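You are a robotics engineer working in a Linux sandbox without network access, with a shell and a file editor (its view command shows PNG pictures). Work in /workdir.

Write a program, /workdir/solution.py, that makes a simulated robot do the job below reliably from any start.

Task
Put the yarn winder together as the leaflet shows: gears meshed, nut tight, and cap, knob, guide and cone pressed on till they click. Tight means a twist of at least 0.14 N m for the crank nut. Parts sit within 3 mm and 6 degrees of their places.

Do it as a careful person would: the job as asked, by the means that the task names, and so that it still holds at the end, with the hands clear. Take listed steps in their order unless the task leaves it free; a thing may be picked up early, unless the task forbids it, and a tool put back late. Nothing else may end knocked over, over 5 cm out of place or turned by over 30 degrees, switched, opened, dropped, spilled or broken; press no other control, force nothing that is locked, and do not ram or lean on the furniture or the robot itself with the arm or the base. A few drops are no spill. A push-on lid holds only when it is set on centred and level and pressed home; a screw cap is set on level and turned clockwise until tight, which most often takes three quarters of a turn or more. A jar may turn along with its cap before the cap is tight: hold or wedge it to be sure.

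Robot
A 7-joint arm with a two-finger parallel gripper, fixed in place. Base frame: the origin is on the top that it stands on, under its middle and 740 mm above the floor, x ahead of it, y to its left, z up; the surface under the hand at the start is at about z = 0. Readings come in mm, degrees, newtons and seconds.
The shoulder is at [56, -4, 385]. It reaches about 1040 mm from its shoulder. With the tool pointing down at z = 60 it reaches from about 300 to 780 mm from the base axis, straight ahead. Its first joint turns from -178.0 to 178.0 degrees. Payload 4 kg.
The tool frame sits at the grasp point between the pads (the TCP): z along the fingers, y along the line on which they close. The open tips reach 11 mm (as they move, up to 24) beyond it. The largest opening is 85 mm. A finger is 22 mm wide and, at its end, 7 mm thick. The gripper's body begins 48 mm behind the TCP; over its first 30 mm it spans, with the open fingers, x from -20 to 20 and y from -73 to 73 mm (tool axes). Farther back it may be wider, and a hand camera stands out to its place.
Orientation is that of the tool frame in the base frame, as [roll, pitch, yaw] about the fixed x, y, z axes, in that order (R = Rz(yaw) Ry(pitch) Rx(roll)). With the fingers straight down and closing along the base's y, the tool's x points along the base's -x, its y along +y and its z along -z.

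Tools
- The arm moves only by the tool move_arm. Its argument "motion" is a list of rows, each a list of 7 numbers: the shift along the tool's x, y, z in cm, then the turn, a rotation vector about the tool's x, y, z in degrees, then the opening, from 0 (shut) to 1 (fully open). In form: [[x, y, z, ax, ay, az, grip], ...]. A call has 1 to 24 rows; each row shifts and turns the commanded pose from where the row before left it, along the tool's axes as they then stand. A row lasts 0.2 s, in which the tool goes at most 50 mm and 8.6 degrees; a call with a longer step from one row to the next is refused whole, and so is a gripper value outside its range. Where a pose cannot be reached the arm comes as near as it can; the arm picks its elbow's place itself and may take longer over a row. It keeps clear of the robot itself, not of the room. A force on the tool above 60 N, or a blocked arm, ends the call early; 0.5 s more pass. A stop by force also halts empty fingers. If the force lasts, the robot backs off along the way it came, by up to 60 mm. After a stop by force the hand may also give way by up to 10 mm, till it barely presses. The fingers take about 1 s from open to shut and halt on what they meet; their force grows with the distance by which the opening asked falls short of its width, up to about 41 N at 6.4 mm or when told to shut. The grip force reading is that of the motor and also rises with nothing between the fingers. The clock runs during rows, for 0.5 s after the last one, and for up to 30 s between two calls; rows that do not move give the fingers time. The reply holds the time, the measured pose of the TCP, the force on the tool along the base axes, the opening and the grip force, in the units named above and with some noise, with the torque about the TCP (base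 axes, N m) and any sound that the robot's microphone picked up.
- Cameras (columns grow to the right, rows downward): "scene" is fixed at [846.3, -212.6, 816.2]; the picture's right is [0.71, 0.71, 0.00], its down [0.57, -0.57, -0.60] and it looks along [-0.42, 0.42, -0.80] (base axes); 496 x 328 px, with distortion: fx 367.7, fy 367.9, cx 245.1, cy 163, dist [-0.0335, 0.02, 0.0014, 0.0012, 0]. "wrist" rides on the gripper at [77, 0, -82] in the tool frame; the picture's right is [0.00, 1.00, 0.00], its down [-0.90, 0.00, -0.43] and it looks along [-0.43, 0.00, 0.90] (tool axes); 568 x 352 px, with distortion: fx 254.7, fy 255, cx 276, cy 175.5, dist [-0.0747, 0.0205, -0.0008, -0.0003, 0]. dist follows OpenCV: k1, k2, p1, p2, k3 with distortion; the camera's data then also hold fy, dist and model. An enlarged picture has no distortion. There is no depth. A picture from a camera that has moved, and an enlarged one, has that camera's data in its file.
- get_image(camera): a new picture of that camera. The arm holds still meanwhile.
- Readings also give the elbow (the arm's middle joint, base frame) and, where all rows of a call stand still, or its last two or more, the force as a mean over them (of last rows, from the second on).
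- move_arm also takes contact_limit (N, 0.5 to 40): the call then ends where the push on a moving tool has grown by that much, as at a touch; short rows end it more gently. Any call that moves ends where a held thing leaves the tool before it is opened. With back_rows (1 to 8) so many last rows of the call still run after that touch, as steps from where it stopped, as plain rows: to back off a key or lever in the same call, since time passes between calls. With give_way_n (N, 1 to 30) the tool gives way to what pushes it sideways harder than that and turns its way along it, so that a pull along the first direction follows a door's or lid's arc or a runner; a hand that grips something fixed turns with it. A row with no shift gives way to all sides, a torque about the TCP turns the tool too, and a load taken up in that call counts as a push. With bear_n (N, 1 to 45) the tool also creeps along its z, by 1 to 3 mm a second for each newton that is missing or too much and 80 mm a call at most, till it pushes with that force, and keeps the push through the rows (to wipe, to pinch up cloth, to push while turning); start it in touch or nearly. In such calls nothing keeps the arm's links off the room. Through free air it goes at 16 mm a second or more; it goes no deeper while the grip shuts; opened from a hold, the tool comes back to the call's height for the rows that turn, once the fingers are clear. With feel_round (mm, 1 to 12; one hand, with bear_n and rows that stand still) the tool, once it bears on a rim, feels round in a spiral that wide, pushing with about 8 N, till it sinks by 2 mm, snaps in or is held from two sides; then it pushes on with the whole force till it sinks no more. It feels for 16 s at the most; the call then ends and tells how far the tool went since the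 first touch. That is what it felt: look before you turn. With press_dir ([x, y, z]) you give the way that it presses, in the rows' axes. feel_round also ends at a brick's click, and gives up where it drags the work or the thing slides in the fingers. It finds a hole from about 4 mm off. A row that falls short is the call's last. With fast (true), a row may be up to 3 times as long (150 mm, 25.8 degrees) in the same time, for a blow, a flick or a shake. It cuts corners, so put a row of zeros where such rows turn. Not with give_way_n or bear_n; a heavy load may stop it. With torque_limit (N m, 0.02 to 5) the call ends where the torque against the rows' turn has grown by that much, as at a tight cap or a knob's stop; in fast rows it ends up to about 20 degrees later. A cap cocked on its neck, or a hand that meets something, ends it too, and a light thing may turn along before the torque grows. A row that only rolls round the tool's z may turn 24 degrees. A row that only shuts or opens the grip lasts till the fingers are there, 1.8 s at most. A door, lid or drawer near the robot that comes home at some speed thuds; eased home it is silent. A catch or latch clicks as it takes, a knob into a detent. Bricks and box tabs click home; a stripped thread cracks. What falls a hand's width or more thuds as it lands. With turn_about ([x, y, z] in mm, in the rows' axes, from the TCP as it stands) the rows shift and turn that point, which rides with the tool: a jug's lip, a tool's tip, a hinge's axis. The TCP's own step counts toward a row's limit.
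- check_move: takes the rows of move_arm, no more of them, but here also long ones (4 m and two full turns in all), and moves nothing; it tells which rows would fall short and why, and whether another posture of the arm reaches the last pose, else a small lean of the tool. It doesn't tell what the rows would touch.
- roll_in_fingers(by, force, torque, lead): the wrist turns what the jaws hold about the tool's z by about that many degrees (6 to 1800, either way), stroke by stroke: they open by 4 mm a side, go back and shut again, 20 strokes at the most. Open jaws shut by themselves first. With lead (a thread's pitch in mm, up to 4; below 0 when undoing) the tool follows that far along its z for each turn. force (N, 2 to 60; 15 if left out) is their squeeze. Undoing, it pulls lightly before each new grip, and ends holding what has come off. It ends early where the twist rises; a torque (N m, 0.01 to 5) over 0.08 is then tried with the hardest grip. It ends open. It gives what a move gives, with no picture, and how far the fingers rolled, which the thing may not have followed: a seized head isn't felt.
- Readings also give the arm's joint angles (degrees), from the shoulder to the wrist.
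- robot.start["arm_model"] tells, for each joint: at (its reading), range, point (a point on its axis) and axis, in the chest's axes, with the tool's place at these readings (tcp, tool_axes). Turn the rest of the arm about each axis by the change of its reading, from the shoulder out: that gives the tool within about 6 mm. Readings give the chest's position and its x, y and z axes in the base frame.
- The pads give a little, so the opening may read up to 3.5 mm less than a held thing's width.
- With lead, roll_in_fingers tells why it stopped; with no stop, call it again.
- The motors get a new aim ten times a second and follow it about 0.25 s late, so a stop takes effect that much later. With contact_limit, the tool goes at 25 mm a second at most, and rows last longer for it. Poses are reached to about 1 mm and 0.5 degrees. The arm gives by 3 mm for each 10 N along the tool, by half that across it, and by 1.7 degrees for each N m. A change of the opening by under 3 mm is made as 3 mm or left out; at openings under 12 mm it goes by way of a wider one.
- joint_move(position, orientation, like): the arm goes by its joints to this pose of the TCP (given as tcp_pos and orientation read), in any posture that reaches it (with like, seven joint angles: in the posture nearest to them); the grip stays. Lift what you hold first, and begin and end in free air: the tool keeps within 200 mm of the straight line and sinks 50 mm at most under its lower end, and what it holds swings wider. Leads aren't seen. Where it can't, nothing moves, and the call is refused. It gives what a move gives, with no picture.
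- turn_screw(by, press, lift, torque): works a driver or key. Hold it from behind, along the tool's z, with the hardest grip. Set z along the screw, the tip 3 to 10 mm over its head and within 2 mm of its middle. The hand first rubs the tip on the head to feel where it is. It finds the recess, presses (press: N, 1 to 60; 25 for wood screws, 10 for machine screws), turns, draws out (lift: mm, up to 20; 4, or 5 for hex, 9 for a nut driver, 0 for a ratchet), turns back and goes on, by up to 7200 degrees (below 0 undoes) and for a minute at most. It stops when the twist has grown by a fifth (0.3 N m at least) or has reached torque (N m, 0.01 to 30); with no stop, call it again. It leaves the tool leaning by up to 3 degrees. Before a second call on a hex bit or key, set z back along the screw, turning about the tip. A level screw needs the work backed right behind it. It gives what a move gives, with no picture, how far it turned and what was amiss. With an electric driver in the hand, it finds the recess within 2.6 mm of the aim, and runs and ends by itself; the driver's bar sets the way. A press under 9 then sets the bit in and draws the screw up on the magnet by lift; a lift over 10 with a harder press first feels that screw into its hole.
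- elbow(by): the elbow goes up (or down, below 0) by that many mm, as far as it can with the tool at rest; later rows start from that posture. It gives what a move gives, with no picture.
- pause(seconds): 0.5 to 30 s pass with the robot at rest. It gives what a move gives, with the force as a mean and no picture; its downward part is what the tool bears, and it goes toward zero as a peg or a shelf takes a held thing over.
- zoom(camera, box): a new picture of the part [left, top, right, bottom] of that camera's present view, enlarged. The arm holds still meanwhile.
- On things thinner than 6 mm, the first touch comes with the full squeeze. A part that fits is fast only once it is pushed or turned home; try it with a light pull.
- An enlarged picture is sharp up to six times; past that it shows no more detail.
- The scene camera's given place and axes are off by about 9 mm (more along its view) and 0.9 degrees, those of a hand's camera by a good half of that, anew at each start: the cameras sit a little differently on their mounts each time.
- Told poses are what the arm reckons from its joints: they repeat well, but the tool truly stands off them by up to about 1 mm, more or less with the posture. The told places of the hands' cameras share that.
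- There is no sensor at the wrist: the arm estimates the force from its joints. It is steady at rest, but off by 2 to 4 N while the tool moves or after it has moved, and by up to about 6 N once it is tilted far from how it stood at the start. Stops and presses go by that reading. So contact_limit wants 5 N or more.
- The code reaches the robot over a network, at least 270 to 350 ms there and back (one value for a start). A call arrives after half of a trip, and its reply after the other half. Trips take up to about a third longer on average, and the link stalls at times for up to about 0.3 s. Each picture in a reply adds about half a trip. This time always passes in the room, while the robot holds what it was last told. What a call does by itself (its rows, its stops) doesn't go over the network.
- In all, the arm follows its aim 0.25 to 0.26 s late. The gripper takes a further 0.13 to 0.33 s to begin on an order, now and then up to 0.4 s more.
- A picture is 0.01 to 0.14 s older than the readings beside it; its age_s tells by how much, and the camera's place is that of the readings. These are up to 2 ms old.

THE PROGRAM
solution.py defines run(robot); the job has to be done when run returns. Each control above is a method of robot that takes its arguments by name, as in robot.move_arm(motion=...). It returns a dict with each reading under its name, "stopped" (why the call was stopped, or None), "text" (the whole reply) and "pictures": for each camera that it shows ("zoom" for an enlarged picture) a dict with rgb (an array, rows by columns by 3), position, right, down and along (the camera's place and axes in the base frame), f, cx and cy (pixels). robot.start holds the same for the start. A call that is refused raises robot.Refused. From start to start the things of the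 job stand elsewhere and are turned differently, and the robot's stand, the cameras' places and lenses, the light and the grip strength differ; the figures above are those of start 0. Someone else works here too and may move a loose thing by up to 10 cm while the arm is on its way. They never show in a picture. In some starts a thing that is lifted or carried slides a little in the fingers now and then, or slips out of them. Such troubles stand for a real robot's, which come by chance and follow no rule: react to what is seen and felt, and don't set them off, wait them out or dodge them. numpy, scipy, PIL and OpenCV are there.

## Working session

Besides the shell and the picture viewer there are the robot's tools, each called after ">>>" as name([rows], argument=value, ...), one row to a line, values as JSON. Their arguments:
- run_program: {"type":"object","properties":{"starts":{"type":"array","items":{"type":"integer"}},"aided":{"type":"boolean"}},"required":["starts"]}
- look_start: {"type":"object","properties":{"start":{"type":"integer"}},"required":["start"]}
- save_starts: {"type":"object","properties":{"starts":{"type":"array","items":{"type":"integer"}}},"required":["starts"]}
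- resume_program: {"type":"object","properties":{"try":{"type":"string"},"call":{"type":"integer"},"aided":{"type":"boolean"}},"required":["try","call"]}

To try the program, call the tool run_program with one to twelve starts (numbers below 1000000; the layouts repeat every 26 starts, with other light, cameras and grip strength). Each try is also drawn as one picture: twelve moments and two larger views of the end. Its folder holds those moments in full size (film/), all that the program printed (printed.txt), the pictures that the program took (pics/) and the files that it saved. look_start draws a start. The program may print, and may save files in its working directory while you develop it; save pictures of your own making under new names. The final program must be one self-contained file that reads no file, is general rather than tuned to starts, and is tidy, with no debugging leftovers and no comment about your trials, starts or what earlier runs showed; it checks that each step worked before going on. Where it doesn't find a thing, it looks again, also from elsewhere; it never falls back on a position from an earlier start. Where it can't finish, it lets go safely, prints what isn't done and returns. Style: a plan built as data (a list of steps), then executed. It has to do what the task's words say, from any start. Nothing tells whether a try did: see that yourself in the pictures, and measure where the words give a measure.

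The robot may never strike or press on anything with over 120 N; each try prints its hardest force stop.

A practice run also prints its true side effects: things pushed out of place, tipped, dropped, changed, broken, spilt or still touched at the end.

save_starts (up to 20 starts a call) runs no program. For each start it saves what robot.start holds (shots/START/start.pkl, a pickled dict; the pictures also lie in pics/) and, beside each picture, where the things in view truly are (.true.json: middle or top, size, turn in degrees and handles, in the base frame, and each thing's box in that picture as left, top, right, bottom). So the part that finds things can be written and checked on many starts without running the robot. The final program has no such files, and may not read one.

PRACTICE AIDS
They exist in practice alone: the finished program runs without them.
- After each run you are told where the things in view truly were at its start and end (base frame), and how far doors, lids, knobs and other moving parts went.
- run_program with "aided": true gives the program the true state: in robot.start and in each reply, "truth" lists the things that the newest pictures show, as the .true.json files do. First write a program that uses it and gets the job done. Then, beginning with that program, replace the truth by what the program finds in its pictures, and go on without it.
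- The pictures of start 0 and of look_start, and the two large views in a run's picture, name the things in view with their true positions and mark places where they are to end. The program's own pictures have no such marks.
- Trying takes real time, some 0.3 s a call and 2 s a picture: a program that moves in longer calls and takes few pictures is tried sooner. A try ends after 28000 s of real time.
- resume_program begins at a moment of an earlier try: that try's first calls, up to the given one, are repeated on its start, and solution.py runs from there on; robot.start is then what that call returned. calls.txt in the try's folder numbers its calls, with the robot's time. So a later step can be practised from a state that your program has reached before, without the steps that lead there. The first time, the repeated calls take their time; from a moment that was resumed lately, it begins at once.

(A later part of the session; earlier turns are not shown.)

```bash
cd /workdir; cat src/30_vision.py
```

```text
# --------------------------------------------------------------------------------------- vision

@dataclass(frozen=True)
class Colour:
    """A wedge about grey in the plane of log(red / green) and log(blue / green).

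    `shades` bounds the log of its brightness against that of the table near it; with `gloss`,
    its dark faces may mirror the table's blue.
    """
    hue: float
    least: float
    most: float
    width: float
    flare: float = 0.0
    shades: tuple = None
    gloss: float = 0.0


TABLE = Colour(136, 0.135, 0.48, 0.12)
BLUE = Colour(134, 0.43, 2.0, 0.2)
BLACK = Colour(-55, -0.145, 0.16, 0.15, shades=(-9, -0.15), gloss=0.4)
GREY = Colour(-55, -0.145, 0.08, 0.08)
WHITE = Colour(-55, -0.145, 0.06, 0.08, shades=(-0.45, 9))
CREAM = Colour(-60, -0.145, 0.22, 0.08, shades=(-0.45, 9))
RED = Colour(-3, 0.2, 3.0, 0.03, 0.25)
YELLOW = Colour(-79, 0.35, 3.0, 0.02, 0.18)
WOOD = Colour(-52, 0.14, 0.7, 0.03, 0.22)
GREY_FROM_TABLE = np.array([0.205, -0.195], np.float32)


def picture_pose(picture):
    axes = np.array([picture['right'], picture['down'], picture['along']], float).T
    return frame(picture['position'], Rotation.from_matrix(axes).as_matrix())


def sample(image, pixels):
    """The image's values at an array of pixels that has two axes before the last."""
    pixels = np.clip(pixels, -9, 9999).astype(np.float32)
    return cv2.remap(image, pixels[..., 0], pixels[..., 1], cv2.INTER_LINEAR)


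def outlines(corners, size, grow=0):
    """A mask of the convex hulls of some sets of pixels."""
    mask = np.zeros(size, np.uint8)
    for pixels in corners:
        hull = cv2.convexHull(np.round(np.clip(pixels, -9999, 9999) * 8).astype(np.int32))
        cv2.fillConvexPoly(mask, hull, 1, shift=3)
    return (cv2.dilate(mask, np.ones((2 * grow + 1,) * 2)) if grow else mask) > 0


class View:
    """One undistorted picture of the hand camera."""

    def __init__(self, picture, camera, gap):
        self.camera, self.told = camera, picture_pose(picture)
        self.tool = self.told @ inverse(camera.place)
        self.hand = [solid.moved(self.tool) for solid in fingers(gap)]
        self.focal, self.centre = picture['f'], np.array([picture['cx'], picture['cy']])
        self.size = picture['rgb'].shape[:2]
        self.logs = np.log(cv2.GaussianBlur(np.asarray(picture['rgb'], np.float32), (0, 0), 0.8) + 8)
        self.chroma = self.logs[..., ::2] - self.logs[..., 1:2]

    @property
    def eye(self):
        return self.told @ self.camera.error

    def project(self, points):
        local = carry(inverse(self.eye), points)
        return local[..., :2] / np.maximum(local[..., 2:], 1e-3) * self.focal + self.centre

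    def shows(self, points, blockers=(), border=3):
        """Which points lie in the picture with neither the hand nor a blocker in front."""
        pixels, eye = self.project(points), self.eye[:3, 3]
        seen = ((pixels >= border) & (pixels < np.array(self.size[::-1]) - 1 - border)).all(-1)
        for solid in (*self.hand, *blockers):
            seen[seen] = ~solid.hides(points[seen], eye)
        return seen

    def grain(self, point):
        """How many mm a pixel spans at the point."""
        return carry(inverse(self.eye), point)[2] / self.focal

    def at_height(self, pixel, height):
        ray = self.eye[:3, :3] @ (*(pixel - self.centre) / self.focal, 1)
        return self.eye[:3, 3] + ray * (height - self.eye[2, 3]) / ray[2]

    def cover(self, solids, grow=0):
        return outlines([self.project(solid.corners) for solid in solids], self.size, grow)

    def shade(self):
        """The log of each pixel's brightness against that of the table near it."""
        light, table = self.logs.mean(2), self.likeness(TABLE) + 1e-4
        sums = cv2.GaussianBlur(cv2.resize(np.dstack([light * table, table]), (48, 30), interpolation=cv2.INTER_AREA),
                                (0, 0), self.focal / 100)
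        return light - cv2.resize(sums[..., 0] / sums[..., 1], self.size[::-1])

    def likeness(self, colour):
        """For each pixel, from 0 to 1, how surely it has the colour."""
        axes = turn(0, 0, colour.hue)[:2, :2].astype(np.float32)
        along, across = cv2.split(cv2.transform(self.chroma - self.camera.grey, axes.T))
        least = colour.least + (colour.gloss * np.clip(self.shade + 0.5, -0.6, 0) if colour.gloss else 0)
        inside = np.minimum(np.minimum(along - least, colour.most - along),
                            colour.width + colour.flare * along - np.abs(across))
        if colour.shades:
            inside = np.minimum(inside, 0.2 * np.minimum(self.shade - colour.shades[0], colour.shades[1] - self.shade))
        return np.clip(0.5 + inside / 0.04, 0, 1)


class Camera:
    """The hand camera, with the error of its told place and the tint in which it shows grey."""

    def __init__(self, arm):
        picture = arm.robot.start['pictures']['wrist']
        self.arm = arm
        self.place = inverse(arm.pose) @ picture_pose(picture)
        self.error = frame()
        self.grey = None
        self.lens = np.array([[picture['f'], 0, picture['cx']], [0, picture['f'], picture['cy']], [0, 0, 1]])
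        self.distortion = np.array(picture.get('dist', np.zeros(5)), float)
        self.size = np.array(picture['rgb'].shape[1::-1])

    def take(self, corners):
        reply = self.arm.call('zoom', camera='wrist', box=[int(round(c)) for c in corners])
        return View(reply['pictures']['zoom'], self, self.arm.gap)

    def wide(self):
        return self.take([0, 0, *self.size])

    def close(self, point, radius):
        """An enlarged picture of a ball about the point."""
        local = carry(inverse(self.arm.pose @ self.place @ self.error), point)
        local[2] = max(local[2], 0.5 * length(local))
        pixel = cv2.projectPoints(local[None], np.zeros(3), np.zeros(3), self.lens, self.distortion)[0][0, 0]
        half = self.size * np.clip(self.lens[0, 0] * radius * length(local) / local[2] ** 2 / self.size[1], 1 / 12, 0.5)
        pixel = np.clip(pixel, half, self.size - half)
        return self.take([*pixel - half, *pixel + half])

    def balance(self, views):
        """Learns the tint of grey from the table, the bluest large thing in the views."""
        chroma = np.vstack([view.chroma[view.logs.mean(2) > 3.8] for view in views])
        blueness = chroma[:, 1] - chroma[:, 0]
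        self.grey = np.median(chroma[blueness > np.percentile(blueness, 97) - 0.15], 0) + GREY_FROM_TABLE

    def calibrate(self, measured, marks):
        """Fits the error so that all views agree on a thing that stands on the table.

        `measured` lists each view with the pose that it shows; `marks` are points of the thing.
        Gives the pose that they agree on, and the misfit that is left.
        """
        seen = [(view, view.project(carry(pose, marks)), view.grain(pose[:3, 3])) for view, pose in measured]
        guess = frame(measured[0][1][:3, 3] * (1, 1, 0), turn(0, 0, heading(measured[0][1][:3, 0])))
        slack = np.array([5, 5, 6, 0.6, 0.6, 0.6, 30, 30, 0.5, 0.1, 0.1, 5])

        def misfit(errors):
            self.error = frame(errors[:3], turn(*errors[3:6]))
            points = carry(guess @ frame(errors[6:9], turn(*errors[9:])), marks)
            return np.r_[errors / slack, np.ravel([(view.project(points) - pixels) * grain / 0.4 for view, pixels, grain in seen])]

        errors = optimize.least_squares(misfit, np.zeros(12)).x
        return guess @ frame(errors[6:9], turn(*errors[9:])), np.sqrt(np.mean(misfit(errors) ** 2))


@dataclass
class Find:
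    """A fitted pose, the share of its edges that were found, and their number beyond chance."""
    pose: np.ndarray = None
    score: float = 0.0
    support: float = -math.inf

    def beats(self, other):
        """Whether this is so much the better fit that chance does not explain it."""
        return self.support > other.support + 4 and self.score > 1.3 * other.score


def find_edges(view, like, shape, pose, reach, blockers):
    """Seeks the shape's edges within `reach` mm of where the pose puts them.

    Gives for each edge point in view its place, the direction of the search, the offset found
    and a weight, and also what share of the points was in view.
    """
    eye = view.eye[:3, 3]
    points, tangents, outward = shape.edges(carry(inverse(pose), eye))
    points = carry(pose, points)
    seen = view.shows(points, blockers)
    points, tangents, outward = points[seen], tangents[seen] @ pose[:3, :3].T, outward[seen] @ pose[:3, :3].T
    if len(points) < 4:
        return np.zeros((0, 3)), np.zeros((0, 3)), np.zeros(0), np.zeros(0), 0.0
    across = unit(np.cross(points - eye, tangents))
    across[(across * outward).sum(1) < 0] *= -1
    grain = view.grain(points.mean(0))
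    reach = max(reach, 2 * grain)
    count = math.ceil(2 * reach / grain) + 6
    offsets = np.arange(-count, count + 1) * grain / 2
    pixels = view.project(points)
    strides = view.project(points + across) - pixels
    lines = pixels[:, None] + strides[:, None] * offsets[:, None]
    aside = unit(strides[:, None, ::-1] * (1, -1))
    profiles = np.mean([sample(view.logs, lines + aside * k) for k in (-1.5, 0, 1.5)], 0)
    slope = np.linalg.norm(profiles[:, 6:-4] - profiles[:, 4:-6], axis=2)
    before, peak, after = slope[:, :-2], slope[:, 1:-1], slope[:, 2:]
    colours = sample(like, lines)
    inner, outer = colours[:, :-12], colours[:, 12:]
    fitting = np.where(outward.any(1)[:, None], (0.15 + 0.85 * inner) * (1 - 0.35 * outer), 0.7)
    weights = np.clip((peak - 0.015) / 0.07, 0, 1) * fitting * (peak >= after) * (peak > before)
    offsets = offsets[6:-6]
    best = np.arange(len(points)), (weights * np.exp(-(offsets / reach) ** 2)).argmax(1)
    bend = np.minimum(before[best] - 2 * peak[best] + after[best], -1e-9)
    found = offsets[best[1]] + np.clip((before[best] - after[best]) / bend, -1, 1) * grain / 4
    return points, across, found, weights[best], seen.mean()


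def fit(thing, pose, views, slack, blockers=(), axes=np.eye(3), reaches=(4, 2, 1, 0.6)):
    """Moves the pose until the thing's edges lie on those in the views.

    `slack` says how far it may be off along and about `axes`.
    """
    likes = [view.likeness(thing.colour) for view in views]
    stiffness, total = 1 / np.square(slack), np.zeros(6)
    for reach in reaches:
        pivot = carry(pose, thing.shape.middle)
        rows, offsets, weights, grains, shares = [], [], [], [], []
        for view, like in zip(views, likes):
            points, across, found, weight, share = find_edges(view, like, thing.shape, pose, reach, blockers)
            rows.append(np.c_[across @ axes, np.radians(np.cross(points - pivot, across) @ axes)])
            offsets.append(found)
            weights.append(weight)
            grains.append(np.full(len(found), view.grain(pivot)))
            shares.append(share)
        rows, offsets, weights, grains = map(np.concatenate, (rows, offsets, weights, grains))
        if len(rows) < 8:
            return Find(pose)
        noise, step = np.maximum(0.25, 0.7 * grains), np.zeros(6)
        for spread in np.linspace(reach, reach / 4, 8):
            trust = weights / (1 + ((offsets - rows @ step) / np.maximum(spread, noise)) ** 2) ** 2 / (2 * noise) ** 2
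            step = np.linalg.solve(rows.T @ (rows * trust[:, None]) + np.diag(stiffness),
                                   rows.T @ (offsets * trust) - stiffness * total)
        total += step
        pose = frame(pivot + axes @ step[:3], turn(*axes @ step[3:])) @ shifted(pose, -pivot)
    agreement = weights * np.exp(-((offsets - rows @ step) / (2 * noise)) ** 2)
    return Find(pose, agreement.mean() * min(1.0, 2 * max(shares)), (agreement - 0.22).sum())


def match_silhouettes(view, evidence, shape, poses):
    """Slides each pose, at its height, to where its silhouette takes in the most evidence.

    The poses share the place of their middle. Gives them best first, each with its mean evidence.
    """
    cells = 64
    middle = carry(poses[0], shape.middle)
    scale = shape.radius / 16 / view.grain(middle)
    corner = view.project(middle) - scale * cells / 2
    patch = sample(cv2.GaussianBlur(evidence, (0, 0), scale / 2.5),
                   corner + scale * np.dstack(np.meshgrid(*[np.arange(cells)] * 2)))
    corners = [(view.project(solid.corners @ poses[:, :3, :3].transpose(0, 2, 1) + poses[:, None, :3, 3]) - corner) / scale
               for solid in shape.bulk]
    stamps = np.array([outlines(pixels, (cells, cells)) for pixels in zip(*corners)], np.float32)
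    sums = fft.irfft2(fft.rfft2(patch) * fft.rfft2(stamps).conj())
    sums = np.roll(sums, (14, 14), (1, 2))[:, :29, :29].reshape(len(poses), -1)
    matches = []
    for i in np.argsort(-sums.max(1))[:200]:
        down, right = np.array(divmod(sums[i].argmax(), 29)) - 14
        was = carry(poses[i], shape.middle)
        now = view.at_height(view.project(was) + scale * np.array([right, down]), was[2])
        matches.append((shifted(poses[i], now - was), sums[i].max() / stamps[i].sum()))
    return matches
```

```bash
cd /workdir; cat src/40_world.py
```

```text
# --------------------------------------------------------------------------------------- things

@dataclass(frozen=True, eq=False)
class Grip:
    """The round stretch of a part that the pads may close on, and its length if it can be held by its ends."""
    width: float
    low: float
    high: float
    ends: float = 0.0
    axis: np.ndarray = field(default_factory=frame)


@dataclass(frozen=True, eq=False)
class Rest:
    """A way to lie: the tilts of the thing's axis, its rolls about that, and how many headings tell it apart."""
    tilts: tuple = (0,)
    headings: int = 1
    rolls: tuple = (0,)
    floor: float = 0.0
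    slack: tuple = (10, 10, 0.5, 0.3, 0.3, 10)


@dataclass(frozen=True, eq=False)
class Thing:
    """Its first rest is the one that it comes in. `settle` decides what its outline leaves open.

    `face` points to the side from which it is best seen; a fit has to score `sure` to count.
    """
    name: str
    shape: Shape
    colour: Colour
    rests: tuple = ()
    grip: Grip = None
    settle: callable = None
    face: tuple = (0, 0, 0)
    sure: float = 0.3

    def laid(self, axes, floor=0.0):
        """The pose with these axes that has its middle over the origin and its foot on `floor`."""
        middle = axes @ self.shape.middle
        return frame((-middle[0], -middle[1], floor - (self.shape.cloud @ axes[2]).min()), axes)

    @functools.cache
    def resting(self, rest):
        axis = self.grip.axis[:3, :3] if self.grip else np.eye(3)
        return np.array([self.laid(pointing(yaw, tilt) @ turn(0, 0, roll) @ axis.T, rest.floor)
                         for tilt in rest.tilts for yaw in np.arange(0, 360, 360 / rest.headings)
                         for roll in rest.rolls])


def find_spin(marks, view, pose, blockers):
    """The pose, turned about its z so that the marks lie where the view shows bare metal."""
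    poses = [spun(pose, angle) for angle in range(0, 360, 2)]
    points = np.array([carry(turned, marks) for turned in poses])
    metal = sample(cv2.GaussianBlur(view.likeness(GREY), (0, 0), 1.5 / view.grain(pose[:3, 3])), view.project(points))
    return poses[(metal * view.shows(points.reshape(-1, 3), blockers).reshape(metal.shape)).sum(1).argmax()]


def find_pin(view, pose, blockers):
    """The crank gear's pose, turned so that its pin is where the view shows it."""
    pose = find_spin(carry(CRANK_PIN, np.outer((4, 8, 12, 16), UP)), view, pose, blockers)
    found = fit(PIN, pose @ CRANK_PIN, [view], (2, 2, 0.5, 0.2, 0.2, 1), blockers, reaches=(2, 1, 0.6))
    return spun(pose, heading(carry(inverse(pose), found.pose[:3, 3])))


def find_bore(view, pose, blockers):
    """The knob's pose, end for end if need be: its groove is nearer to the end with the bore."""
    rim = circle(48)
    rim = rim[rim @ unit(carry(inverse(pose), view.eye[:3, 3]) * (1, 1, 0)) > 0.7] * 8.45
    heights = np.arange(10, 30.1, 0.2)
    light = sample(view.logs.mean(2), view.project(carry(pose, rim + UP * heights[:, None, None]))).mean(1)
    groove = heights[(ndimage.median_filter(light, 21) - light).argmax()]
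    return pose if groove < 20 else pose @ frame(UP * 40, turn(180, 0, 0))


def find_hub(view, pose, blockers):
    """The cone's pose, rolled about its barrel so that its slanting hub is where the view shows it."""
    poses = [spun(pose @ BARREL, angle) @ inverse(BARREL) for angle in range(0, 360, 12)]
    flange = [CONE_SHAPE.solids[0].moved(pose), *blockers]
    return max(poses, key=lambda rolled: fit(HUB, rolled, [view], (1,) * 6, flange, reaches=(1.2,)).support)


def lying(tilt, roll=0):
    return Rest((tilt,), 36, (roll,), slack=(10, 10, 0.5, 1, 1, 10))


ANY_WAY = (10, 10, 6, 10, 10, 10)
UPRIGHT, UPSIDE_DOWN, PROPPED = Rest(), Rest((180,)), Rest((15,), 8, floor=2, slack=ANY_WAY)

BASE = Thing('base', BASE_SHAPE, CREAM, (Rest(headings=72, slack=(10, 10, 8, 0.5, 0.5, 10)),))
LEAFLET = Thing('leaflet', LEAFLET_SHAPE, WHITE)
BLOCK = Thing('peg block', BLOCK_SHAPE, WOOD, (Rest(headings=48),), sure=0.6)
PIN = Thing('crank pin', PIN_SHAPE, GREY)
HUB = Thing('hub of the cone', Shape(CONE_SHAPE.forms[1:], CONE_SHAPE.solids[3:]), WHITE)
SMALL_GEAR = Thing('small gear', SMALL_GEAR_SHAPE, WHITE, (UPRIGHT, lying(108)), Grip(19, 18, 40))
IDLER = Thing('idler gear', IDLER_SHAPE, YELLOW, (UPRIGHT, PROPPED), Grip(19, 12.5, 24))
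CRANK_GEAR = Thing('crank gear', CRANK_GEAR_SHAPE, RED, (UPRIGHT, PROPPED), Grip(21.6, 12.5, 24), find_pin)
NUT = Thing('crank nut', NUT_SHAPE, BLACK, (UPRIGHT, lying(90)), Grip(26, 2.5, 15))
CAP = Thing('axle cap', CAP_SHAPE, BLUE, (UPRIGHT, lying(90), UPSIDE_DOWN), Grip(18, 2.2, 13), sure=0.4)
KNOB = Thing('crank knob', KNOB_SHAPE, WOOD, (lying(90), UPRIGHT), Grip(17, 10, 37, ends=40), find_bore, sure=0.45)
GUIDE = Thing('yarn guide', GUIDE_SHAPE, BLACK, (Rest(floor=4, slack=(10, 10, 0.5, 1, 1, 10)), lying(90, 90)),
              Grip(16, 23, 49), functools.partial(find_spin, EYELET))
CONE = Thing('winding cone', CONE_SHAPE, WHITE, (Rest((107, 92, 77), 24, (0, 90, 180, 270), slack=ANY_WAY),),
             Grip(35, 8, 80, axis=BARREL), find_hub, face=(0, 0, -1), sure=0.38)
LOOSE = (BLOCK, CONE, CRANK_GEAR, IDLER, SMALL_GEAR, GUIDE, NUT, KNOB, CAP)


# ---------------------------------------------------------------------------------------- world

CORNER, EXTENT = np.array([-400.0, -1120.0]), np.array([1680, 2240])
COARSE, FINE = 8, 2
BARE, TALL = -99.0, 900.0
WALL_DEPTH = 110


def grid(cell, corner=CORNER, extent=EXTENT):
    """The middles of the cells of a grid on the table, as an array of points by x and y."""
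    xs, ys = (start + np.arange(cell / 2, size, cell) for start, size in zip(corner, extent))
    return np.stack(np.broadcast_arrays(xs[:, None], ys, 0.0), -1)


class Room:
    """The height of all that is in the hand's way over each spot of the table, and poses that led to setbacks.

    What may be tall over a wide area counts as a wall, which the elbow has to keep off as well.
    """

    def __init__(self, unknown, clouds, snags):
        self.snags = snags
        split = np.ones((COARSE // FINE,) * 2, np.float32)
        walls = ndimage.distance_transform_edt(unknown == TALL, COARSE) > WALL_DEPTH
        self.elbow_room = np.kron(ndimage.distance_transform_edt(~walls, COARSE) - WALL_DEPTH - ELBOW_RADIUS, split)
        self.heights = np.kron(unknown, split)
        for cloud in clouds:
            np.maximum.at(self.heights, self.cells(cloud), cloud[:, 2])
        self.grown = {}

    def cells(self, points):
        return tuple(np.clip(((points[..., i] - CORNER[i]) / FINE).astype(int), 0, self.heights.shape[i] - 1)
                     for i in (0, 1))

    def clears(self, poses, cloud, aside, above):
        """For each pose of the tool, whether its cloud keeps these distances beside and above everything."""
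        if aside not in self.grown:
            cells = round(aside / FINE)
            square = cv2.dilate(self.heights, np.ones((2 * (cells // 2) + 1,) * 2, np.uint8))
            cross = cv2.getStructuringElement(cv2.MORPH_CROSS, (3, 3))
            self.grown[aside] = np.maximum(cv2.dilate(square, cross, iterations=cells - cells // 2), 0)
        points = np.float32(cloud) @ np.float32(poses[:, :3, :3].transpose(0, 2, 1)) + np.float32(poses[:, None, :3, 3])
        return ((points[..., 2] > self.grown[aside][self.cells(points)] + above).all(1)
                & (self.elbow_room[self.cells(elbows_for(poses))] > aside))

    def space(self, points, height=0):
        """How far each point on the table is from the nearest thing over this height."""
        taken = cv2.dilate(self.heights, np.ones((3, 3), np.uint8)) > height
        return cv2.distanceTransform(np.uint8(~taken), cv2.DIST_L2, 5)[self.cells(points)] * FINE


class World:
    """What the pictures have shown: where the known things are, and how tall the rest may be."""

    def __init__(self, camera):
        self.camera = camera
        self.poses = {}
        self.doubted = set(LOOSE)
        self.fallen = set()
        self.decoys = []
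        self.snags = []
        self.views = []
        self.last_known = {}
        self.fixed = {BASE, LEAFLET}
        self.ground = grid(COARSE)
        self.unknown = np.full(self.ground.shape[:2], TALL, np.float32)

    def solids(self, *without):
        return [solid.moved(pose) for thing, pose in self.poses.items() if thing not in without
                for solid in thing.shape.solids]

    def middle(self, thing):
        return carry(self.poses[thing], thing.shape.middle)

    def room(self, *without):
        out = self.ground - SHOULDER
        radius, ahead = np.hypot(out[..., 0], out[..., 1]), out[..., 0] > 0.25 * np.abs(out[..., 1])
        unknown = np.where(radius < np.where(ahead, 490, 230), np.minimum(self.unknown, 300), self.unknown)
        unknown[STAND.solids[0].distance(self.ground) < 12] = BARE
        if LEAFLET in self.poses:
            unknown[LEAFLET_SHAPE.solids[1].moved(self.poses[LEAFLET]).distance(self.ground) < 14] = BARE
        clouds = [carry(pose, thing.shape.cloud) for thing, pose in self.poses.items() if thing not in without]
        return Room(unknown, [STAND.cloud, *clouds], self.snags)

    def carve(self, view):
        """Lowers the unknown to the lines of sight that end on the table or on a known thing."""
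        free = cv2.morphologyEx(np.uint8(view.likeness(TABLE) > 0.5), cv2.MORPH_CLOSE, np.ones((3, 3), np.uint8))
        count, labels, stats, _ = cv2.connectedComponentsWithStats(free)
        free = (labels > 0) & (stats[labels, cv2.CC_STAT_AREA] > 1500)
        free = (free | view.cover(self.solids(LEAFLET, *self.doubted), 4)) & ~view.cover(view.hand, 3)
        for level in range(0, 450, 15):
            higher = self.unknown > level
            columns, rows = np.round(np.clip(view.project(self.ground[higher] + UP * level), -1, 9999)).astype(int).T
            seen = (columns >= 0) & (rows >= 0) & (columns < view.size[1]) & (rows < view.size[0])
            seen[seen] = free[rows[seen], columns[seen]]
            self.unknown[higher] = np.where(seen, level or BARE, self.unknown[higher])

    def map_out(self, base):
        """Starts afresh from this pose of the base and the views taken so far."""
        self.poses = {BASE: frame(base[:3, 3] * (1, 1, 0), turn(0, 0, heading(base[:3, 0])))}
        self.unknown[:] = TALL
        for view in self.views:
            self.carve(view)
        self.place_leaflet()

    def place_leaflet(self):
        """Finds the leaflet by its lower edge: a line of its length that faces the base, with table in front."""
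        along = np.arange(-200, 201, 10)
        marks = [(x, y, -1) for x in along for y in (10, 26)] + [(x, y, 1) for x in along for y in (-10, -22)]
        marks = np.array(marks + [(x, y, 3) for x in (-238, -224, 224, 238) for y in (-10, 0, 10)], float)
        bare = np.float32(self.unknown < 0) * 2 - 1
        best = 0.45
        for yaw in range(-24, 25, 2):
            axes = spun(self.poses[BASE], yaw)[:3, :3]
            feet = carry(self.poses[BASE], grid(6, (-150, 50), (300, 300)).reshape(-1, 3))
            cells = (feet[:, None, :2] + marks[:, :2] @ axes[:2, :2].T - CORNER) / COARSE - 0.5
            scores = sample(bare, cells[..., ::-1]) @ marks[:, 2] / np.abs(marks[:, 2]).sum()
            if scores.max() > best:
                best, self.poses[LEAFLET] = scores.max(), frame(feet[scores.argmax()] * (1, 1, 0), axes)

    def evidence(self, view, thing):
        """For each pixel: 1 where it may show the thing, below 0 where it shows something else."""
        like = view.likeness(thing.colour)
        evidence = like - (1 - like) * (0.3 + 0.7 * view.likeness(TABLE))
        alike = [other for other in self.poses if other not in (thing, *self.doubted)
                 and (other is LEAFLET or other.colour is thing.colour or {other.colour, thing.colour} == {CREAM, WHITE})]
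        others = [solid.moved(self.poses[other]) for other in alike for solid in other.shape.solids]
        evidence[view.cover(view.hand + others, 2)] = -0.1
        return evidence

    def sightings(self, view, thing):
        """Places where the view shows a patch of the thing's colour and size on the table."""
        bulk = thing.shape.bulk[0].moved(thing.resting(thing.rests[0])[0])
        size = np.sqrt(np.sort(bulk.half)[1:].prod())
        centre = self.poses.get(BASE, frame(view.eye[:3, 3]))[:2, 3]
        points = grid(max(2.5, size / 4), centre - 620, (1240, 1240)) + UP * bulk.pose[2, 3]
        pixels, spread = view.project(points), size / max(2.5, size / 4)
        like = sample(np.maximum(self.evidence(view, thing), 0), pixels)
        table = cv2.GaussianBlur(sample(view.likeness(TABLE), pixels), (0, 0), 1.6 * spread)
        near, round_about = (cv2.GaussianBlur(like, (0, 0), k * spread) for k in (0.55, 1.6))
        promise = (near - round_about) * np.minimum(table * 4, 1) * (STAND.solids[0].distance(points) > 20)
        peaks = (promise > 0.15) & (promise == ndimage.maximum_filter(promise, int(3 * spread)))
        far = np.linalg.norm(points[peaks][:, :2] - centre, axis=1) / 480
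        return list(points[peaks][np.argsort(-promise[peaks] / (1 + far ** 6))])

    def floor_under(self, view, thing, point):
        """The height of the surface that a fallen thing lies on, if the view shows it at the point."""
        tops = [0.0]
        for other in (self.fixed | {BLOCK}) & set(self.poses) - {LEAFLET}:
            bulk = other.shape.bulk[0].moved(self.poses[other])
            top = bulk.corners[:, 2].max()
            if bulk.distance(view.at_height(view.project(point), top + 10) - UP * 11) < 0:
                tops.append(top)
        return max(tops) if thing in self.fallen else 0.0

    def holders(self, thing):
        """The poses in which the thing may stand in a holder."""
        return [self.poses[BLOCK] @ hole for hole in BLOCK_HOLES] if thing is GUIDE and BLOCK in self.poses else []

    def guesses(self, view, thing, point):
        """Poses, each with its slack, that may explain the thing's colour near the point."""
        if thing in self.poses and length(self.middle(thing) - point) < 25:
            yield self.poses[thing], (3, 3, 0.5, 1, 1, 3)
        if self.holders(thing):
            yield from ((pose, (2, 2, 0.5, 1, 1, 3)) for pose in self.holders(thing)
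                        if length(pose[:2, 3] - point[:2]) < 40)
            if thing not in self.fallen:
                return
        evidence = self.evidence(view, thing)
        for rest in thing.rests if thing in self.fallen else thing.rests[:1]:
            poses = thing.resting(rest).copy()
            poses[:, 2, 3] += self.floor_under(view, thing, point)
            poses[:, :2, 3] += view.at_height(view.project(point), carry(poses[0], thing.shape.middle)[2])[:2]
            tried, matches = [], match_silhouettes(view, evidence, thing.shape, poses)
            for pose, fill in matches:
                axis = (pose @ thing.grip.axis)[:3, 2] if thing.grip else pose[:3, 0]
                is_new = all(angle_between(axis, other) > 12 for other in tried)
                if is_new and len(tried) < 6 and fill > max(0.1, 0.7 * matches[0][1]):
                    tried.append(axis)
                    yield pose, rest.slack

    def recognise(self, view, thing, point):
        """The find that best explains what the view shows near the point."""
        blockers = self.solids(thing, *self.doubted)

        def best_fit(guesses):
            reaches = np.geomspace(max(2.0, thing.shape.radius / 10), 0.6, 5)
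            return max(((fit(thing, pose, [view], slack, blockers, reaches=reaches), slack) for pose, slack in guesses),
                       key=lambda pair: pair[0].support, default=(Find(), None))

        best, slack = best_fit(self.guesses(view, thing, point))
        if 0 < best.score < thing.sure + 0.15 and thing.shape.radius < 45:
            best, _ = best_fit((shifted(best.pose, step), slack) for step in [0 * UP, *circle(6) * 3.5, *circle(9) * 7.5])
        if thing in self.fallen and best.score > 0:
            leaning = fit(thing, best.pose, [view], ANY_WAY, blockers)
            best, slack = (leaning, ANY_WAY) if leaning.beats(best) else (best, slack)
        if thing.settle and best.score > thing.sure / 2:
            best = fit(thing, thing.settle(view, best.pose, blockers), [view], slack, blockers, reaches=(2, 1, 0.6))
        return best

    def portrait(self, thing, point):
        return self.camera.close(point, 1.25 * thing.shape.radius + 12)

    def examine(self, thing, point):
        """Takes a close picture at the point and tells whether the thing is there; notes its pose."""
        find = self.recognise(self.portrait(thing, point), thing, point)
        if find.score > thing.sure:
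            self.poses[thing], self.last_known[thing] = find.pose, carry(find.pose, thing.shape.middle)
            self.doubted.discard(thing)
        else:
            self.decoys.append((thing, point))
        return find.score > thing.sure

    def measure(self, thing, pose, slack):
        """Takes a close picture of the thing and fits it."""
        view = self.portrait(thing, carry(pose, thing.shape.middle))
        return fit(thing, pose, [view], slack, self.solids(thing, *self.doubted))

    def resettle(self, thing):
        """Sees how a thing that sits on its post is turned by now."""
        self.poses[thing] = thing.settle(self.portrait(thing, self.middle(thing)), self.poses[thing], self.solids(thing))

    def lose(self, thing, pose):
        """Notes that the thing has fallen somewhere near the pose."""
        self.doubted.add(thing)
        self.fallen.add(thing)
        self.last_known[thing] = pose[:3, 3] * (1, 1, 0)

    def promising(self, thing, points):
        """The points, with those last at which the thing was sought in vain."""
        return sorted(points, key=lambda point: sum(sought is thing and length(point - decoy) < 25
                                                    for sought, decoy in self.decoys))

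    def leads(self, thing):
        """Places about which to look for the thing, the likeliest first."""
        if thing in self.last_known:
            yield from [self.last_known[thing]] * 2
        elif self.holders(thing):
            yield from [self.middle(BLOCK)] * 2
        else:
            seen = [self.sightings(view, thing)[:2] for view in self.views]
            yield from self.promising(thing, [point for points in itertools.zip_longest(*seen)
                                              for point in points if point is not None])[:3]
        yield from self.middle(BASE) + np.vstack([np.zeros(3), circle(8) * 300])

    def nearest_part(self, part, reach):
        """The loose part that lies closest to this one, if any is within the reach."""
        cloud = carry(self.poses[part], part.shape.cloud)
        gaps = {other: min(solid.moved(self.poses[other]).distance(cloud).min() for solid in other.shape.solids)
                for other in self.poses if other.grip and other not in (part, *self.fixed)}
        return min((other for other in gaps if gaps[other] < reach), key=gaps.get, default=None)

    def has_left(self, view, thing):
        """Whether the view shows bare table where the thing was."""
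        bulk = thing.shape.bulk[0]
        points = carry(self.poses[thing] @ bulk.pose, circle(8) * bulk.half * 0.5)
        points = points[view.shows(points, self.solids(thing), 8)]
        bare = view.likeness(TABLE) - view.likeness(thing.colour)
        return len(points) > 4 and np.median(sample(bare, view.project(points)[None])) > 0.5

    def glance(self):
        """Takes a wide picture, notices what has moved, and seeks all that is in doubt."""
        view = self.camera.wide()
        self.doubted |= {thing for thing in self.poses if thing not in self.fixed and self.has_left(view, thing)}
        if GUIDE in self.doubted - self.fallen:
            self.doubted.add(BLOCK)
        for thing in LOOSE:
            if thing in self.doubted:
                points = [carry(pose, thing.shape.middle) for pose in self.holders(thing)]
                if thing in self.fallen or not points:
                    points += self.sightings(view, thing)
                points = [point for point in points if view.shows(point[None], border=12)[0]
                          and angle_between(view.eye[:3, 3] - point, UP) < 55]
                any(self.examine(thing, point) for point in self.promising(thing, points)[:2])
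        self.carve(view)
```

```bash
cd /workdir; cat src/50_plan.py
```

```text
# ------------------------------------------------------------------------------------- planning

STANDOFF = 55.0
PLAY = 9.0
SLANTS = (0, 18, 36, 45, 54, 63, 72, 90, 108, 126, 144)
BERTHS = ((16, 14), (8, 6), (2, 1))
SIGHT = turn(0, -15, 0) @ UP
LOOK_AXES = np.array([pointing(yaw, tilt) @ turn(0, 0, roll) @ DOWN for tilt in (0, 15, 30, 45, 60)
                      for yaw in range(0, 360, 30 if tilt else 360) for roll in range(0, 360, 20)])


@functools.cache
def hand_clouds(gap):
    """Points on the fingertips, and points on the rest of the hand, in the tool's frame."""
    solids = fingers(gap) + WRIST
    clouds = [np.vstack([solid.surface(step) for solid in some]) for some, step in ((solids[:4], 4), (solids[4:], 10))]
    return [cloud[np.min([solid.distance(cloud) for solid in solids], 0) > -1] for cloud in clouds]


@dataclass
class Holds:
    """Ways to hold a part at one width: the tool's poses in the part's frame, and their costs."""
    width: float
    poses: np.ndarray
    costs: np.ndarray


@functools.cache
def side_holds(part, slants):
    """The holds across the part's round stretch, with the hand slanting from its axis within these bounds."""
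    grip, found = part.grip, []
    tip = fingertip(grip.width)
    axis = np.outer(np.arange(grip.low, grip.high, 0.5), UP)
    for slant, depth, rise in itertools.product(SLANTS, (-3, 0, 2, 4, 8, 13), (0, 4, 10, 26, 46)):
        axes = turn(0, slant, 0) @ DOWN
        height = grip.low + rise - depth * axes[2, 2] + 11 * abs(axes[2, 0])
        pose = frame(UP * height, axes) @ frame(UP * (depth - tip))
        across, _, along = carry(inverse(pose), axis).T
        held = (np.abs(across) < 10) & (along < tip - 1) & (along > tip - 36)
        if held.sum() >= 12 and slants[0] <= slant <= slants[1] and (slant or not depth):
            cost = 0.3 * rise + max(0, 20 - held.sum() / 2) + 3 * max(0, 0.25 * grip.width - (tip - along[held]).mean())
            for flip, price in ((180, 0), (0, 25)) if slant else ((0, 0),):
                found += [(spun(grip.axis, angle) @ spun(pose, flip), cost + price) for angle in range(0, 360, 15)]
    return Holds(grip.width, np.reshape([pose for pose, _ in found], (-1, 4, 4)), np.array([cost for _, cost in found]))


@functools.cache
def end_holds(part):
    """The holds with a pad on each end of the part."""
    span = part.grip.ends
    found = [(frame(UP * span / 2, turn(0, 0, angle) @ turn(side, 0, 0)) @ frame((aside, 0, 5 - fingertip(span))), abs(aside))
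             for angle in range(0, 360, 10) for side in (-90, 90) for aside in (-7, -4, 0, 4, 7)]
    return Holds(span, *map(np.array, zip(*found)))


def strain(poses):
    """How awkward it is for the arm to work at each pose; infinite where it cannot."""
    costs = np.full(len(poses), np.inf)
    tilts = np.degrees(np.arccos(np.clip(-poses[:, 2, 2], -1, 1)))
    poses, tilts = poses[tilts < 80], tilts[(chosen := tilts < 80)]
    if chosen.any():
        raised = poses + frame(UP * 60) - frame()
        spare = np.min([leeway(joints_for(some)) for some in (poses, poses @ frame(-UP * STANDOFF), raised)], 0)
        costs[chosen] = np.where(spare < 0, np.inf, np.maximum(15 - spare, 0) + (tilts / 16) ** 2 + 30 * np.abs(poses[:, 2, 1]))
    return costs


def effort(poses, joints):
    """The cost of the time that the arm takes from these joint angles to each pose."""
    return 0.05 * np.abs(joints_for(poses) - joints).max(1)


def crowding(poses, opening, room):
    """How close the open hand comes to other things at each pose; infinite where it may touch."""
    tips, body = hand_clouds(opening)
    costs = np.zeros(len(poses))
    for snag in room.snags:
        is_near = np.linalg.norm((poses - snag)[:, :3, 3], axis=1) < 80
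        costs += 20 * is_near * (np.linalg.norm((poses - snag)[:, :3, :3], axis=(1, 2)) < 0.6)
    for cloud, back, aside, above, price in ((tips, 0, 2, 1.3, np.inf), (body, 0, 8, 5, np.inf),
                                             (body, STANDOFF, 8, 5, np.inf), (tips, 0, 4, 1.3, 25),
                                             (tips, 0, 8, 1.3, 8), (body, 0, 16, 12, 10)):
        left = np.isfinite(costs)
        costs[left] += np.where(room.clears(poses[left] @ frame(-UP * back), cloud, aside, above), 0, price)
    return costs


def fouling(part, holds, opening):
    """Infinite for each hold in which the open hand would meet the part itself."""
    costs = np.zeros(len(holds))
    for cloud, margin in zip(hand_clouds(opening), (1.2, 6)):
        points = cloud[cloud[:, 2] > -170] @ holds[:, :3, :3].transpose(0, 2, 1) + holds[:, None, :3, 3]
        for solid in part.shape.solids:
            costs[solid.distance(points).min(1) < margin] = np.inf
    return costs


def cheapest(costs, further, count=1):
    """The `count` least of the finite sums of `costs` and `further(indices)`, as indices and sums.

    `further` is slow and never below zero, so it is reckoned only as far as it can matter.
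    """
    order = np.argsort(costs)[:np.isfinite(costs).sum()]
    sums = np.full(len(costs), np.inf)
    for start in range(0, len(order), 100):
        batch = order[start:start + 100]
        if (sums <= costs[batch[0]]).sum() >= count:
            break
        sums[batch] = costs[batch] + further(batch)
    best = np.argsort(sums)[:min(count, np.isfinite(sums).sum())]
    return best, sums[best]


@dataclass
class Transfer:
    """A hold on a part, at some width, and the poses to take the part from and to."""
    part: Thing
    width: float
    hold: np.ndarray
    source: np.ndarray
    target: np.ndarray
    cost: float


def picks(part, pose, holds, room, joints, count):
    """The best of the holds for taking the part where it is."""
    poses, opening = pose @ holds.poses, holds.width + PLAY

    def further(some):
        costs = crowding(poses[some], opening, room)
        costs[np.isfinite(costs)] += fouling(part, holds.poses[some[np.isfinite(costs)]], opening)
        return costs

    best, costs = cheapest(holds.costs + strain(poses) + effort(poses, joints), further, count)
    return Holds(holds.width, holds.poses[best], costs)


def transfer(part, pose, holds, targets, wishes, room):
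    """The best pair of a hold and a target for the part at `pose`, or None."""
    if not len(holds.poses):
        return None
    poses = (targets @ holds.poses[:, None]).reshape(-1, 4, 4)
    starts = np.repeat(joints_for(pose @ holds.poses), len(targets), 0)
    best, costs = cheapest((holds.costs[:, None] + wishes).ravel() + strain(poses),
                           lambda some: effort(poses[some], starts[some]) + crowding(poses[some], holds.width + PLAY, room))
    if not len(best):
        return None
    hold, target = divmod(best[0], len(targets))
    return Transfer(part, holds.width, holds.poses[hold], pose, targets[target], costs[0])


def parking(part, near, room):
    """Poses in which the part can be left on free table and taken up again easily, and their costs."""
    spots = grid(16, SHOULDER[:2] - (300, 700), (1000, 1400)).reshape(-1, 3)
    spare, headroom = room.space(spots) - part.shape.radius, room.space(spots, 200)
    reach = np.linalg.norm(spots - SHOULDER * (1, 1, 0), axis=1)
    costs = (0.03 * np.linalg.norm(spots - near, axis=1) + 0.4 * np.maximum(80 - spare, 0)
             + 0.12 * np.maximum(290 - headroom, 0) + 0.3 * np.maximum(np.abs(reach - 490) - 80, 0))
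    costs[spare < 25] = np.inf
    targets, wishes = [], []
    for _ in range(4):
        spot, cost = spots[costs.argmin()], costs.min()
        costs[np.linalg.norm(spots - spot, axis=1) < 150] = np.inf
        for tilt in (rest.tilts[0] for rest in part.rests if not rest.floor and rest is not UPSIDE_DOWN):
            for away, roll in itertools.product(range(-150, 181, 30) if tilt else (0,), range(0, 360, 15)):
                axes = pointing(heading(SHOULDER - spot) + away, tilt) @ turn(0, 0, roll) @ part.grip.axis[:3, :3].T
                targets.append(shifted(part.laid(axes), spot))
                wishes.append(cost + 0.8 * angle_between(axes[:, 2], UP) + (0.3 * abs(abs(away) - 75) if tilt else 0))
    return np.array(targets), np.array(wishes)


def layings(part, pose, room, joints):
    """Transfers that lay the part elsewhere on the table: the best first, and each unlike those before."""
    targets, wishes = parking(part, carry(pose, part.shape.middle), room)
    kinds = [side_holds(part, (0, 72)), side_holds(part, (73, 180))] + ([end_holds(part)] if part.grip.ends else [])
    choices = [picks(part, pose, holds, room, joints, 60) for holds in kinds]
    last = pose
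    while True:
        wishes[(np.linalg.norm((targets - last)[:, :3, 3], axis=1) < 50) & (targets[:, :3, 2] @ last[:3, 2] > 0.8)] = np.inf
        plans = [plan for holds in choices if (plan := transfer(part, pose, holds, targets, wishes, room))]
        if not plans:
            return
        plan = min(plans, key=lambda plan: plan.cost)
        last = plan.target
        yield plan


def viewpoint(point, distance, wish, camera, joints, room, blockers):
    """The best pose from which to look at the point; `wish` prices the ways back to the camera and the joints."""
    axes = np.tile(LOOK_AXES, (3, 1, 1))
    stretch = np.repeat([1.0, 1.25, 1.6], len(LOOK_AXES))
    eyes = point - axes @ SIGHT * distance * stretch[:, None]
    poses = np.tile(frame(), (len(axes), 1, 1))
    poses[:, :3, :3], poses[:, :3, 3] = axes, eyes - axes @ camera.place[:3, 3]
    costs = strain(poses) + effort(poses, joints) + 40 * (stretch - 1) + wish(-axes @ SIGHT, joints_for(poses))
    cloud = np.vstack(hand_clouds(45))

    def further(some):
        hidden = np.any([solid.hides(eyes[some], point + UP * 4) for solid in blockers], 0)
        return 60 * hidden + np.where(room.clears(poses[some], cloud, 24, 24), 0, np.inf)

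    best, _ = cheapest(costs, further)
    if not len(best):
        raise Setback('there is no place to look from')
    return poses[best[0]]


def sweep(start, end, step=1.5):
    """Joint angles from `start` to `end`, at most `step` apart."""
    return np.linspace(start, end, 2 + int(np.abs(end - start).max() / step))


def way_out(pose, cloud, room):
    """The lowest pose straight above this one at which the hand is clear, and the berth that it has there."""
    poses = np.array([shifted(pose, UP * rise) for rise in range(0, 105, 5)])
    poses = poses[leeway(joints_for(poses)) > -3]
    for aside, above in BERTHS:
        clear = room.clears(poses, cloud, aside + 6, above + 3)
        if clear.any():
            return poses[clear.argmax()], (aside, above)
    return [pose, *poses][-1], (0, -TALL)


def stepping_stones(joints, cloud, room):
    """Clear postures about this one: higher up, farther in or out, and more upright."""
    pose = poses_at(joints)[0]
    out = unit((pose[:3, 3] - SHOULDER) * (1, 1, 0))
    righting = unit(np.cross(pose[:3, 2], -UP)) * angle_between(pose[:3, 2], -UP)
    poses = np.array([frame(pose[:3, 3] + UP * rise + out * reach, turn(*righting * share) @ pose[:3, :3])
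                      for rise in (20, 45, 80, 130, 200, 280) for reach in (-300, -150, -60, 0, 60, 150)
                      for share in ((0, 0.5, 1) if length(righting) > 20 else (1,))])
    stones = joints_for(poses[(poses[:, :3, 3] - SHOULDER) @ out > 200])
    stones[:, 6] = np.clip(joints[6] + wrapped(stones[:, 6] - joints[6]), *JOINT_RANGES[6] * 0.98)
    return stones[(leeway(stones) > 0) & room.clears(poses_at(stones), cloud, *BERTHS[0])]


def route(ends, berths, trail, cloud, room):
    """The postures to pass on a low, quick and clear way between two; near each end its own berth will do.

    The way may also lead back through the postures of the `trail`.
    """
    nodes = np.vstack([ends, *trail, *(stepping_stones(end, cloud, room) for end in ends)])
    places = poses_at(nodes)[:, :3, 3]
    costs = 25 + np.abs(nodes[:, None] - nodes).max(-1) + 0.25 * np.abs(places[:, None, 2] - places[:, 2])

    def are_clear(poses):
        clear = room.clears(poses, cloud, *BERTHS[0])
        for place, berth in zip(places, berths):
            near = ~clear & (np.linalg.norm(poses[:, :3, 3] - place, axis=1) < 70)
            clear[near] = room.clears(poses[near], cloud, *berth)
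        return clear.all() and poses[:, 2, 2].max() < -0.1

    @functools.cache
    def is_clear(a, b):
        poses = poses_at(sweep(nodes[a], nodes[b]))
        return are_clear(poses[::8]) and are_clear(poses)

    for _ in range(1500):
        onward = csgraph.dijkstra(costs, indices=1, return_predecessors=True)[1]
        if onward[0] < 0:
            break
        path = [0]
        while path[-1] != 1:
            path.append(onward[path[-1]])
        blocked = [leg for leg in zip(path, path[1:]) if not is_clear(*leg)]
        if not blocked:
            return nodes[path[1:]]
        for a, b in blocked:
            costs[[a, b]] += 2
            costs[a, b] = costs[b, a] = np.inf
    raise Setback('there is no clear way for the hand')
```

```bash
cd /workdir; cat src/60_hand.py
```

```text
# ----------------------------------------------------------------------------------------- hand

HOVER = 16.0
NEAR = 230.0


class Hand:
    """Moves about the room, looks at things, and takes and leaves parts."""

    def __init__(self, robot):
        self.arm = Arm(robot)
        self.camera = Camera(self.arm)
        self.world = World(self.camera)
        self.load = None
        self.goal = self.arm.pose
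        self.trail = []
        self.rays = {}

    @property
    def load_pose(self):
        return self.arm.pose @ inverse(self.load.hold)

    def swing(self, joints, piece=50):
        """Goes by the joints, in pieces that keep the tool near a straight line."""
        start = self.arm.joints
        count = math.ceil(np.abs((joints - start) * (1, 1, 1, 1, 1, 1, 0.35)).max() / piece)
        for between in np.linspace(start, joints, count + 1)[1:]:
            try:
                stopped = self.arm.swing(poses_at(between)[0], between)
            except Setback:
                stopped = self.swing(between, piece / 3) if piece > 10 else self.arm.go(poses_at(between)[0])
            self.check_way(stopped)

    def check_way(self, stopped):
        if self.load and (self.arm.gap < self.load.width / 2 or 'left the tool' in self.arm.text):
            part, self.load = self.load.part, None
            self.world.lose(part, self.arm.pose)
            raise Setback(f'the {part.name} slipped out of the fingers')
        if stopped:
            raise Setback('the hand met something on its way')

    def travel(self, goal, opening=0.0):
        """Goes to the pose by a way that is clear for the hand and its load."""
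        arm, room, cloud = self.arm, self.world.room(), np.vstack(hand_clouds(45))
        if self.load:
            cloud = np.vstack([cloud, carry(inverse(self.load.hold), self.load.part.shape.cloud)])
        self.goal = goal
        (first, last), berths = zip(*(way_out(pose, cloud, room) for pose in (arm.pose, goal)))
        if first[2, 3] > arm.pose[2, 3]:
            self.check_way(arm.go(first))
        for joints in route(np.array([arm.joints, joints_for(last)[0]]), berths, self.trail[-12:], cloud, room):
            self.trail.append(arm.joints)
            self.swing(joints)
        arm.opening = opening
        self.check_way(arm.go(goal))

    def look_at(self, point, distance, wish, *subjects):
        self.travel(viewpoint(point, distance, wish, self.camera, self.arm.joints, self.world.room(),
                              self.world.solids(*subjects, *self.world.doubted)))

    def look_anew(self, thing, point, distance):
        """Looks at the point from a slant and a side that suit the thing and have not just been used for it."""
        used = self.rays.setdefault(thing, [])
        face = self.world.poses[thing][:3, :3] @ thing.face if thing in self.world.poses else np.zeros(3)

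        def wish(backs, joints):
            slant = np.degrees(np.arccos(np.clip(backs[:, 2], -1, 1)))
            return 0.6 * np.abs(slant - 30) - 40 * backs @ face + sum(35 * (backs @ ray > 0.85) for ray in used[-3:])

        self.look_at(point, distance, wish, thing)
        used.append(unit((self.arm.pose @ self.camera.place)[:3, 3] - point))

    def seek(self, thing):
        """Looks from one place after another until the thing is found."""
        for looks, point in enumerate(self.world.leads(thing)):
            if thing not in self.world.doubted:
                break
            if looks == 3 and thing.grip:
                self.world.fallen.add(thing)
            with contextlib.suppress(Setback):
                self.look_anew(thing, point, 340)
                self.world.glance()
        if thing in self.world.doubted:
            raise Setback(f'the {thing.name} is nowhere to be seen')

    def inspect(self, thing):
        """Measures where the thing lies, from close by."""
        for _ in range(3):
            self.seek(thing)
            middle = self.world.middle(thing)
            self.look_anew(thing, middle, NEAR)
            self.world.doubted.add(thing)
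            self.world.examine(thing, middle)
            self.world.glance()
            if thing not in self.world.doubted and length(self.world.middle(thing) - middle) < 40:
                return
        raise Setback(f'the {thing.name} cannot be made out')

    def approach(self, part, width, hold):
        """Brings the open fingers about the part, following it if it lies a little otherwise."""
        arm, world = self.arm, self.world
        self.travel(world.poses[part] @ hold @ frame(-UP * STANDOFF), width + PLAY)
        find = world.measure(part, world.poses[part], (2, 2, 0.5, 1.5, 1.5, 3))
        if find.score < part.sure / 2 or length(carry(find.pose, part.shape.middle) - world.middle(part)) > 3.5:
            raise Setback(f'the {part.name} is not where it was seen')
        world.poses[part] = find.pose
        grasp = find.pose @ hold
        if arm.go(grasp @ frame(-UP * 40)) or arm.feel(grasp, 9, 5):
            self.withdraw()
            raise Setback(f'the fingers met something beside the {part.name}')

    def take(self, plan):
        arm, part = self.arm, plan.part
        self.approach(part, plan.width, plan.hold)
        arm.jaws(0)
        if not 0.8 * plan.width - 1 < arm.gap < 1.1 * plan.width + 2:
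            arm.jaws(plan.width + PLAY)
            self.withdraw()
            raise Setback(f'the fingers did not close on the {part.name}')
        pose = self.world.poses.pop(part)
        self.load = replace(plan, hold=inverse(pose) @ arm.pose, source=pose)
        self.lift(24)

    def lift(self, height):
        self.check_way(self.arm.slide(UP * height, 8, rest=0))

    def hover(self, target, height):
        """Brings the load to this height over the target."""
        self.travel(shifted(target, UP * (height + 8)) @ self.load.hold)
        self.check_way(self.arm.go(shifted(target, UP * height) @ self.load.hold))

    def let_go(self, idle):
        """Eases off, opens the fingers and draws them back."""
        self.arm.bear(1, idle)
        load, self.world.poses[self.load.part], self.load = self.load, self.load_pose, None
        self.arm.jaws(load.width + PLAY)
        self.withdraw()

    def withdraw(self):
        self.arm.slide(-self.arm.aim[:3, 2] * STANDOFF, 11)

    def lower_load(self):
        """Lowers the load until it touches, and leaves it there."""
        part, idle = self.load.part, self.arm.force
        drop = carry(self.load_pose, part.shape.cloud)[:, 2].min() + 8
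        self.arm.feel(shifted(self.arm.aim, -UP * drop), 6)
        self.check_way(False)
        self.let_go(idle)
        self.world.fallen.add(part)

    def put_down(self, target):
        self.hover(target, HOVER)
        self.lower_load()

    def park_load(self):
        """Leaves the load on free table, or else where it came from."""
        load, room = self.load, self.world.room()
        plan = transfer(load.part, self.load_pose, Holds(load.width, load.hold[None], np.zeros(1)),
                        *parking(load.part, self.arm.pose[:3, 3], room), room)
        self.put_down(plan.target if plan else load.source)

    def lay(self, plan):
        self.take(plan)
        self.put_down(plan.target)

    def set_aside(self, part):
        """Moves the part to where it is out of the way. Tells whether that can be done."""
        self.inspect(part)
        plan = next(layings(part, self.world.poses[part], self.world.room(part), self.arm.joints), None)
        if plan:
            self.lay(plan)
        return plan is not None
```

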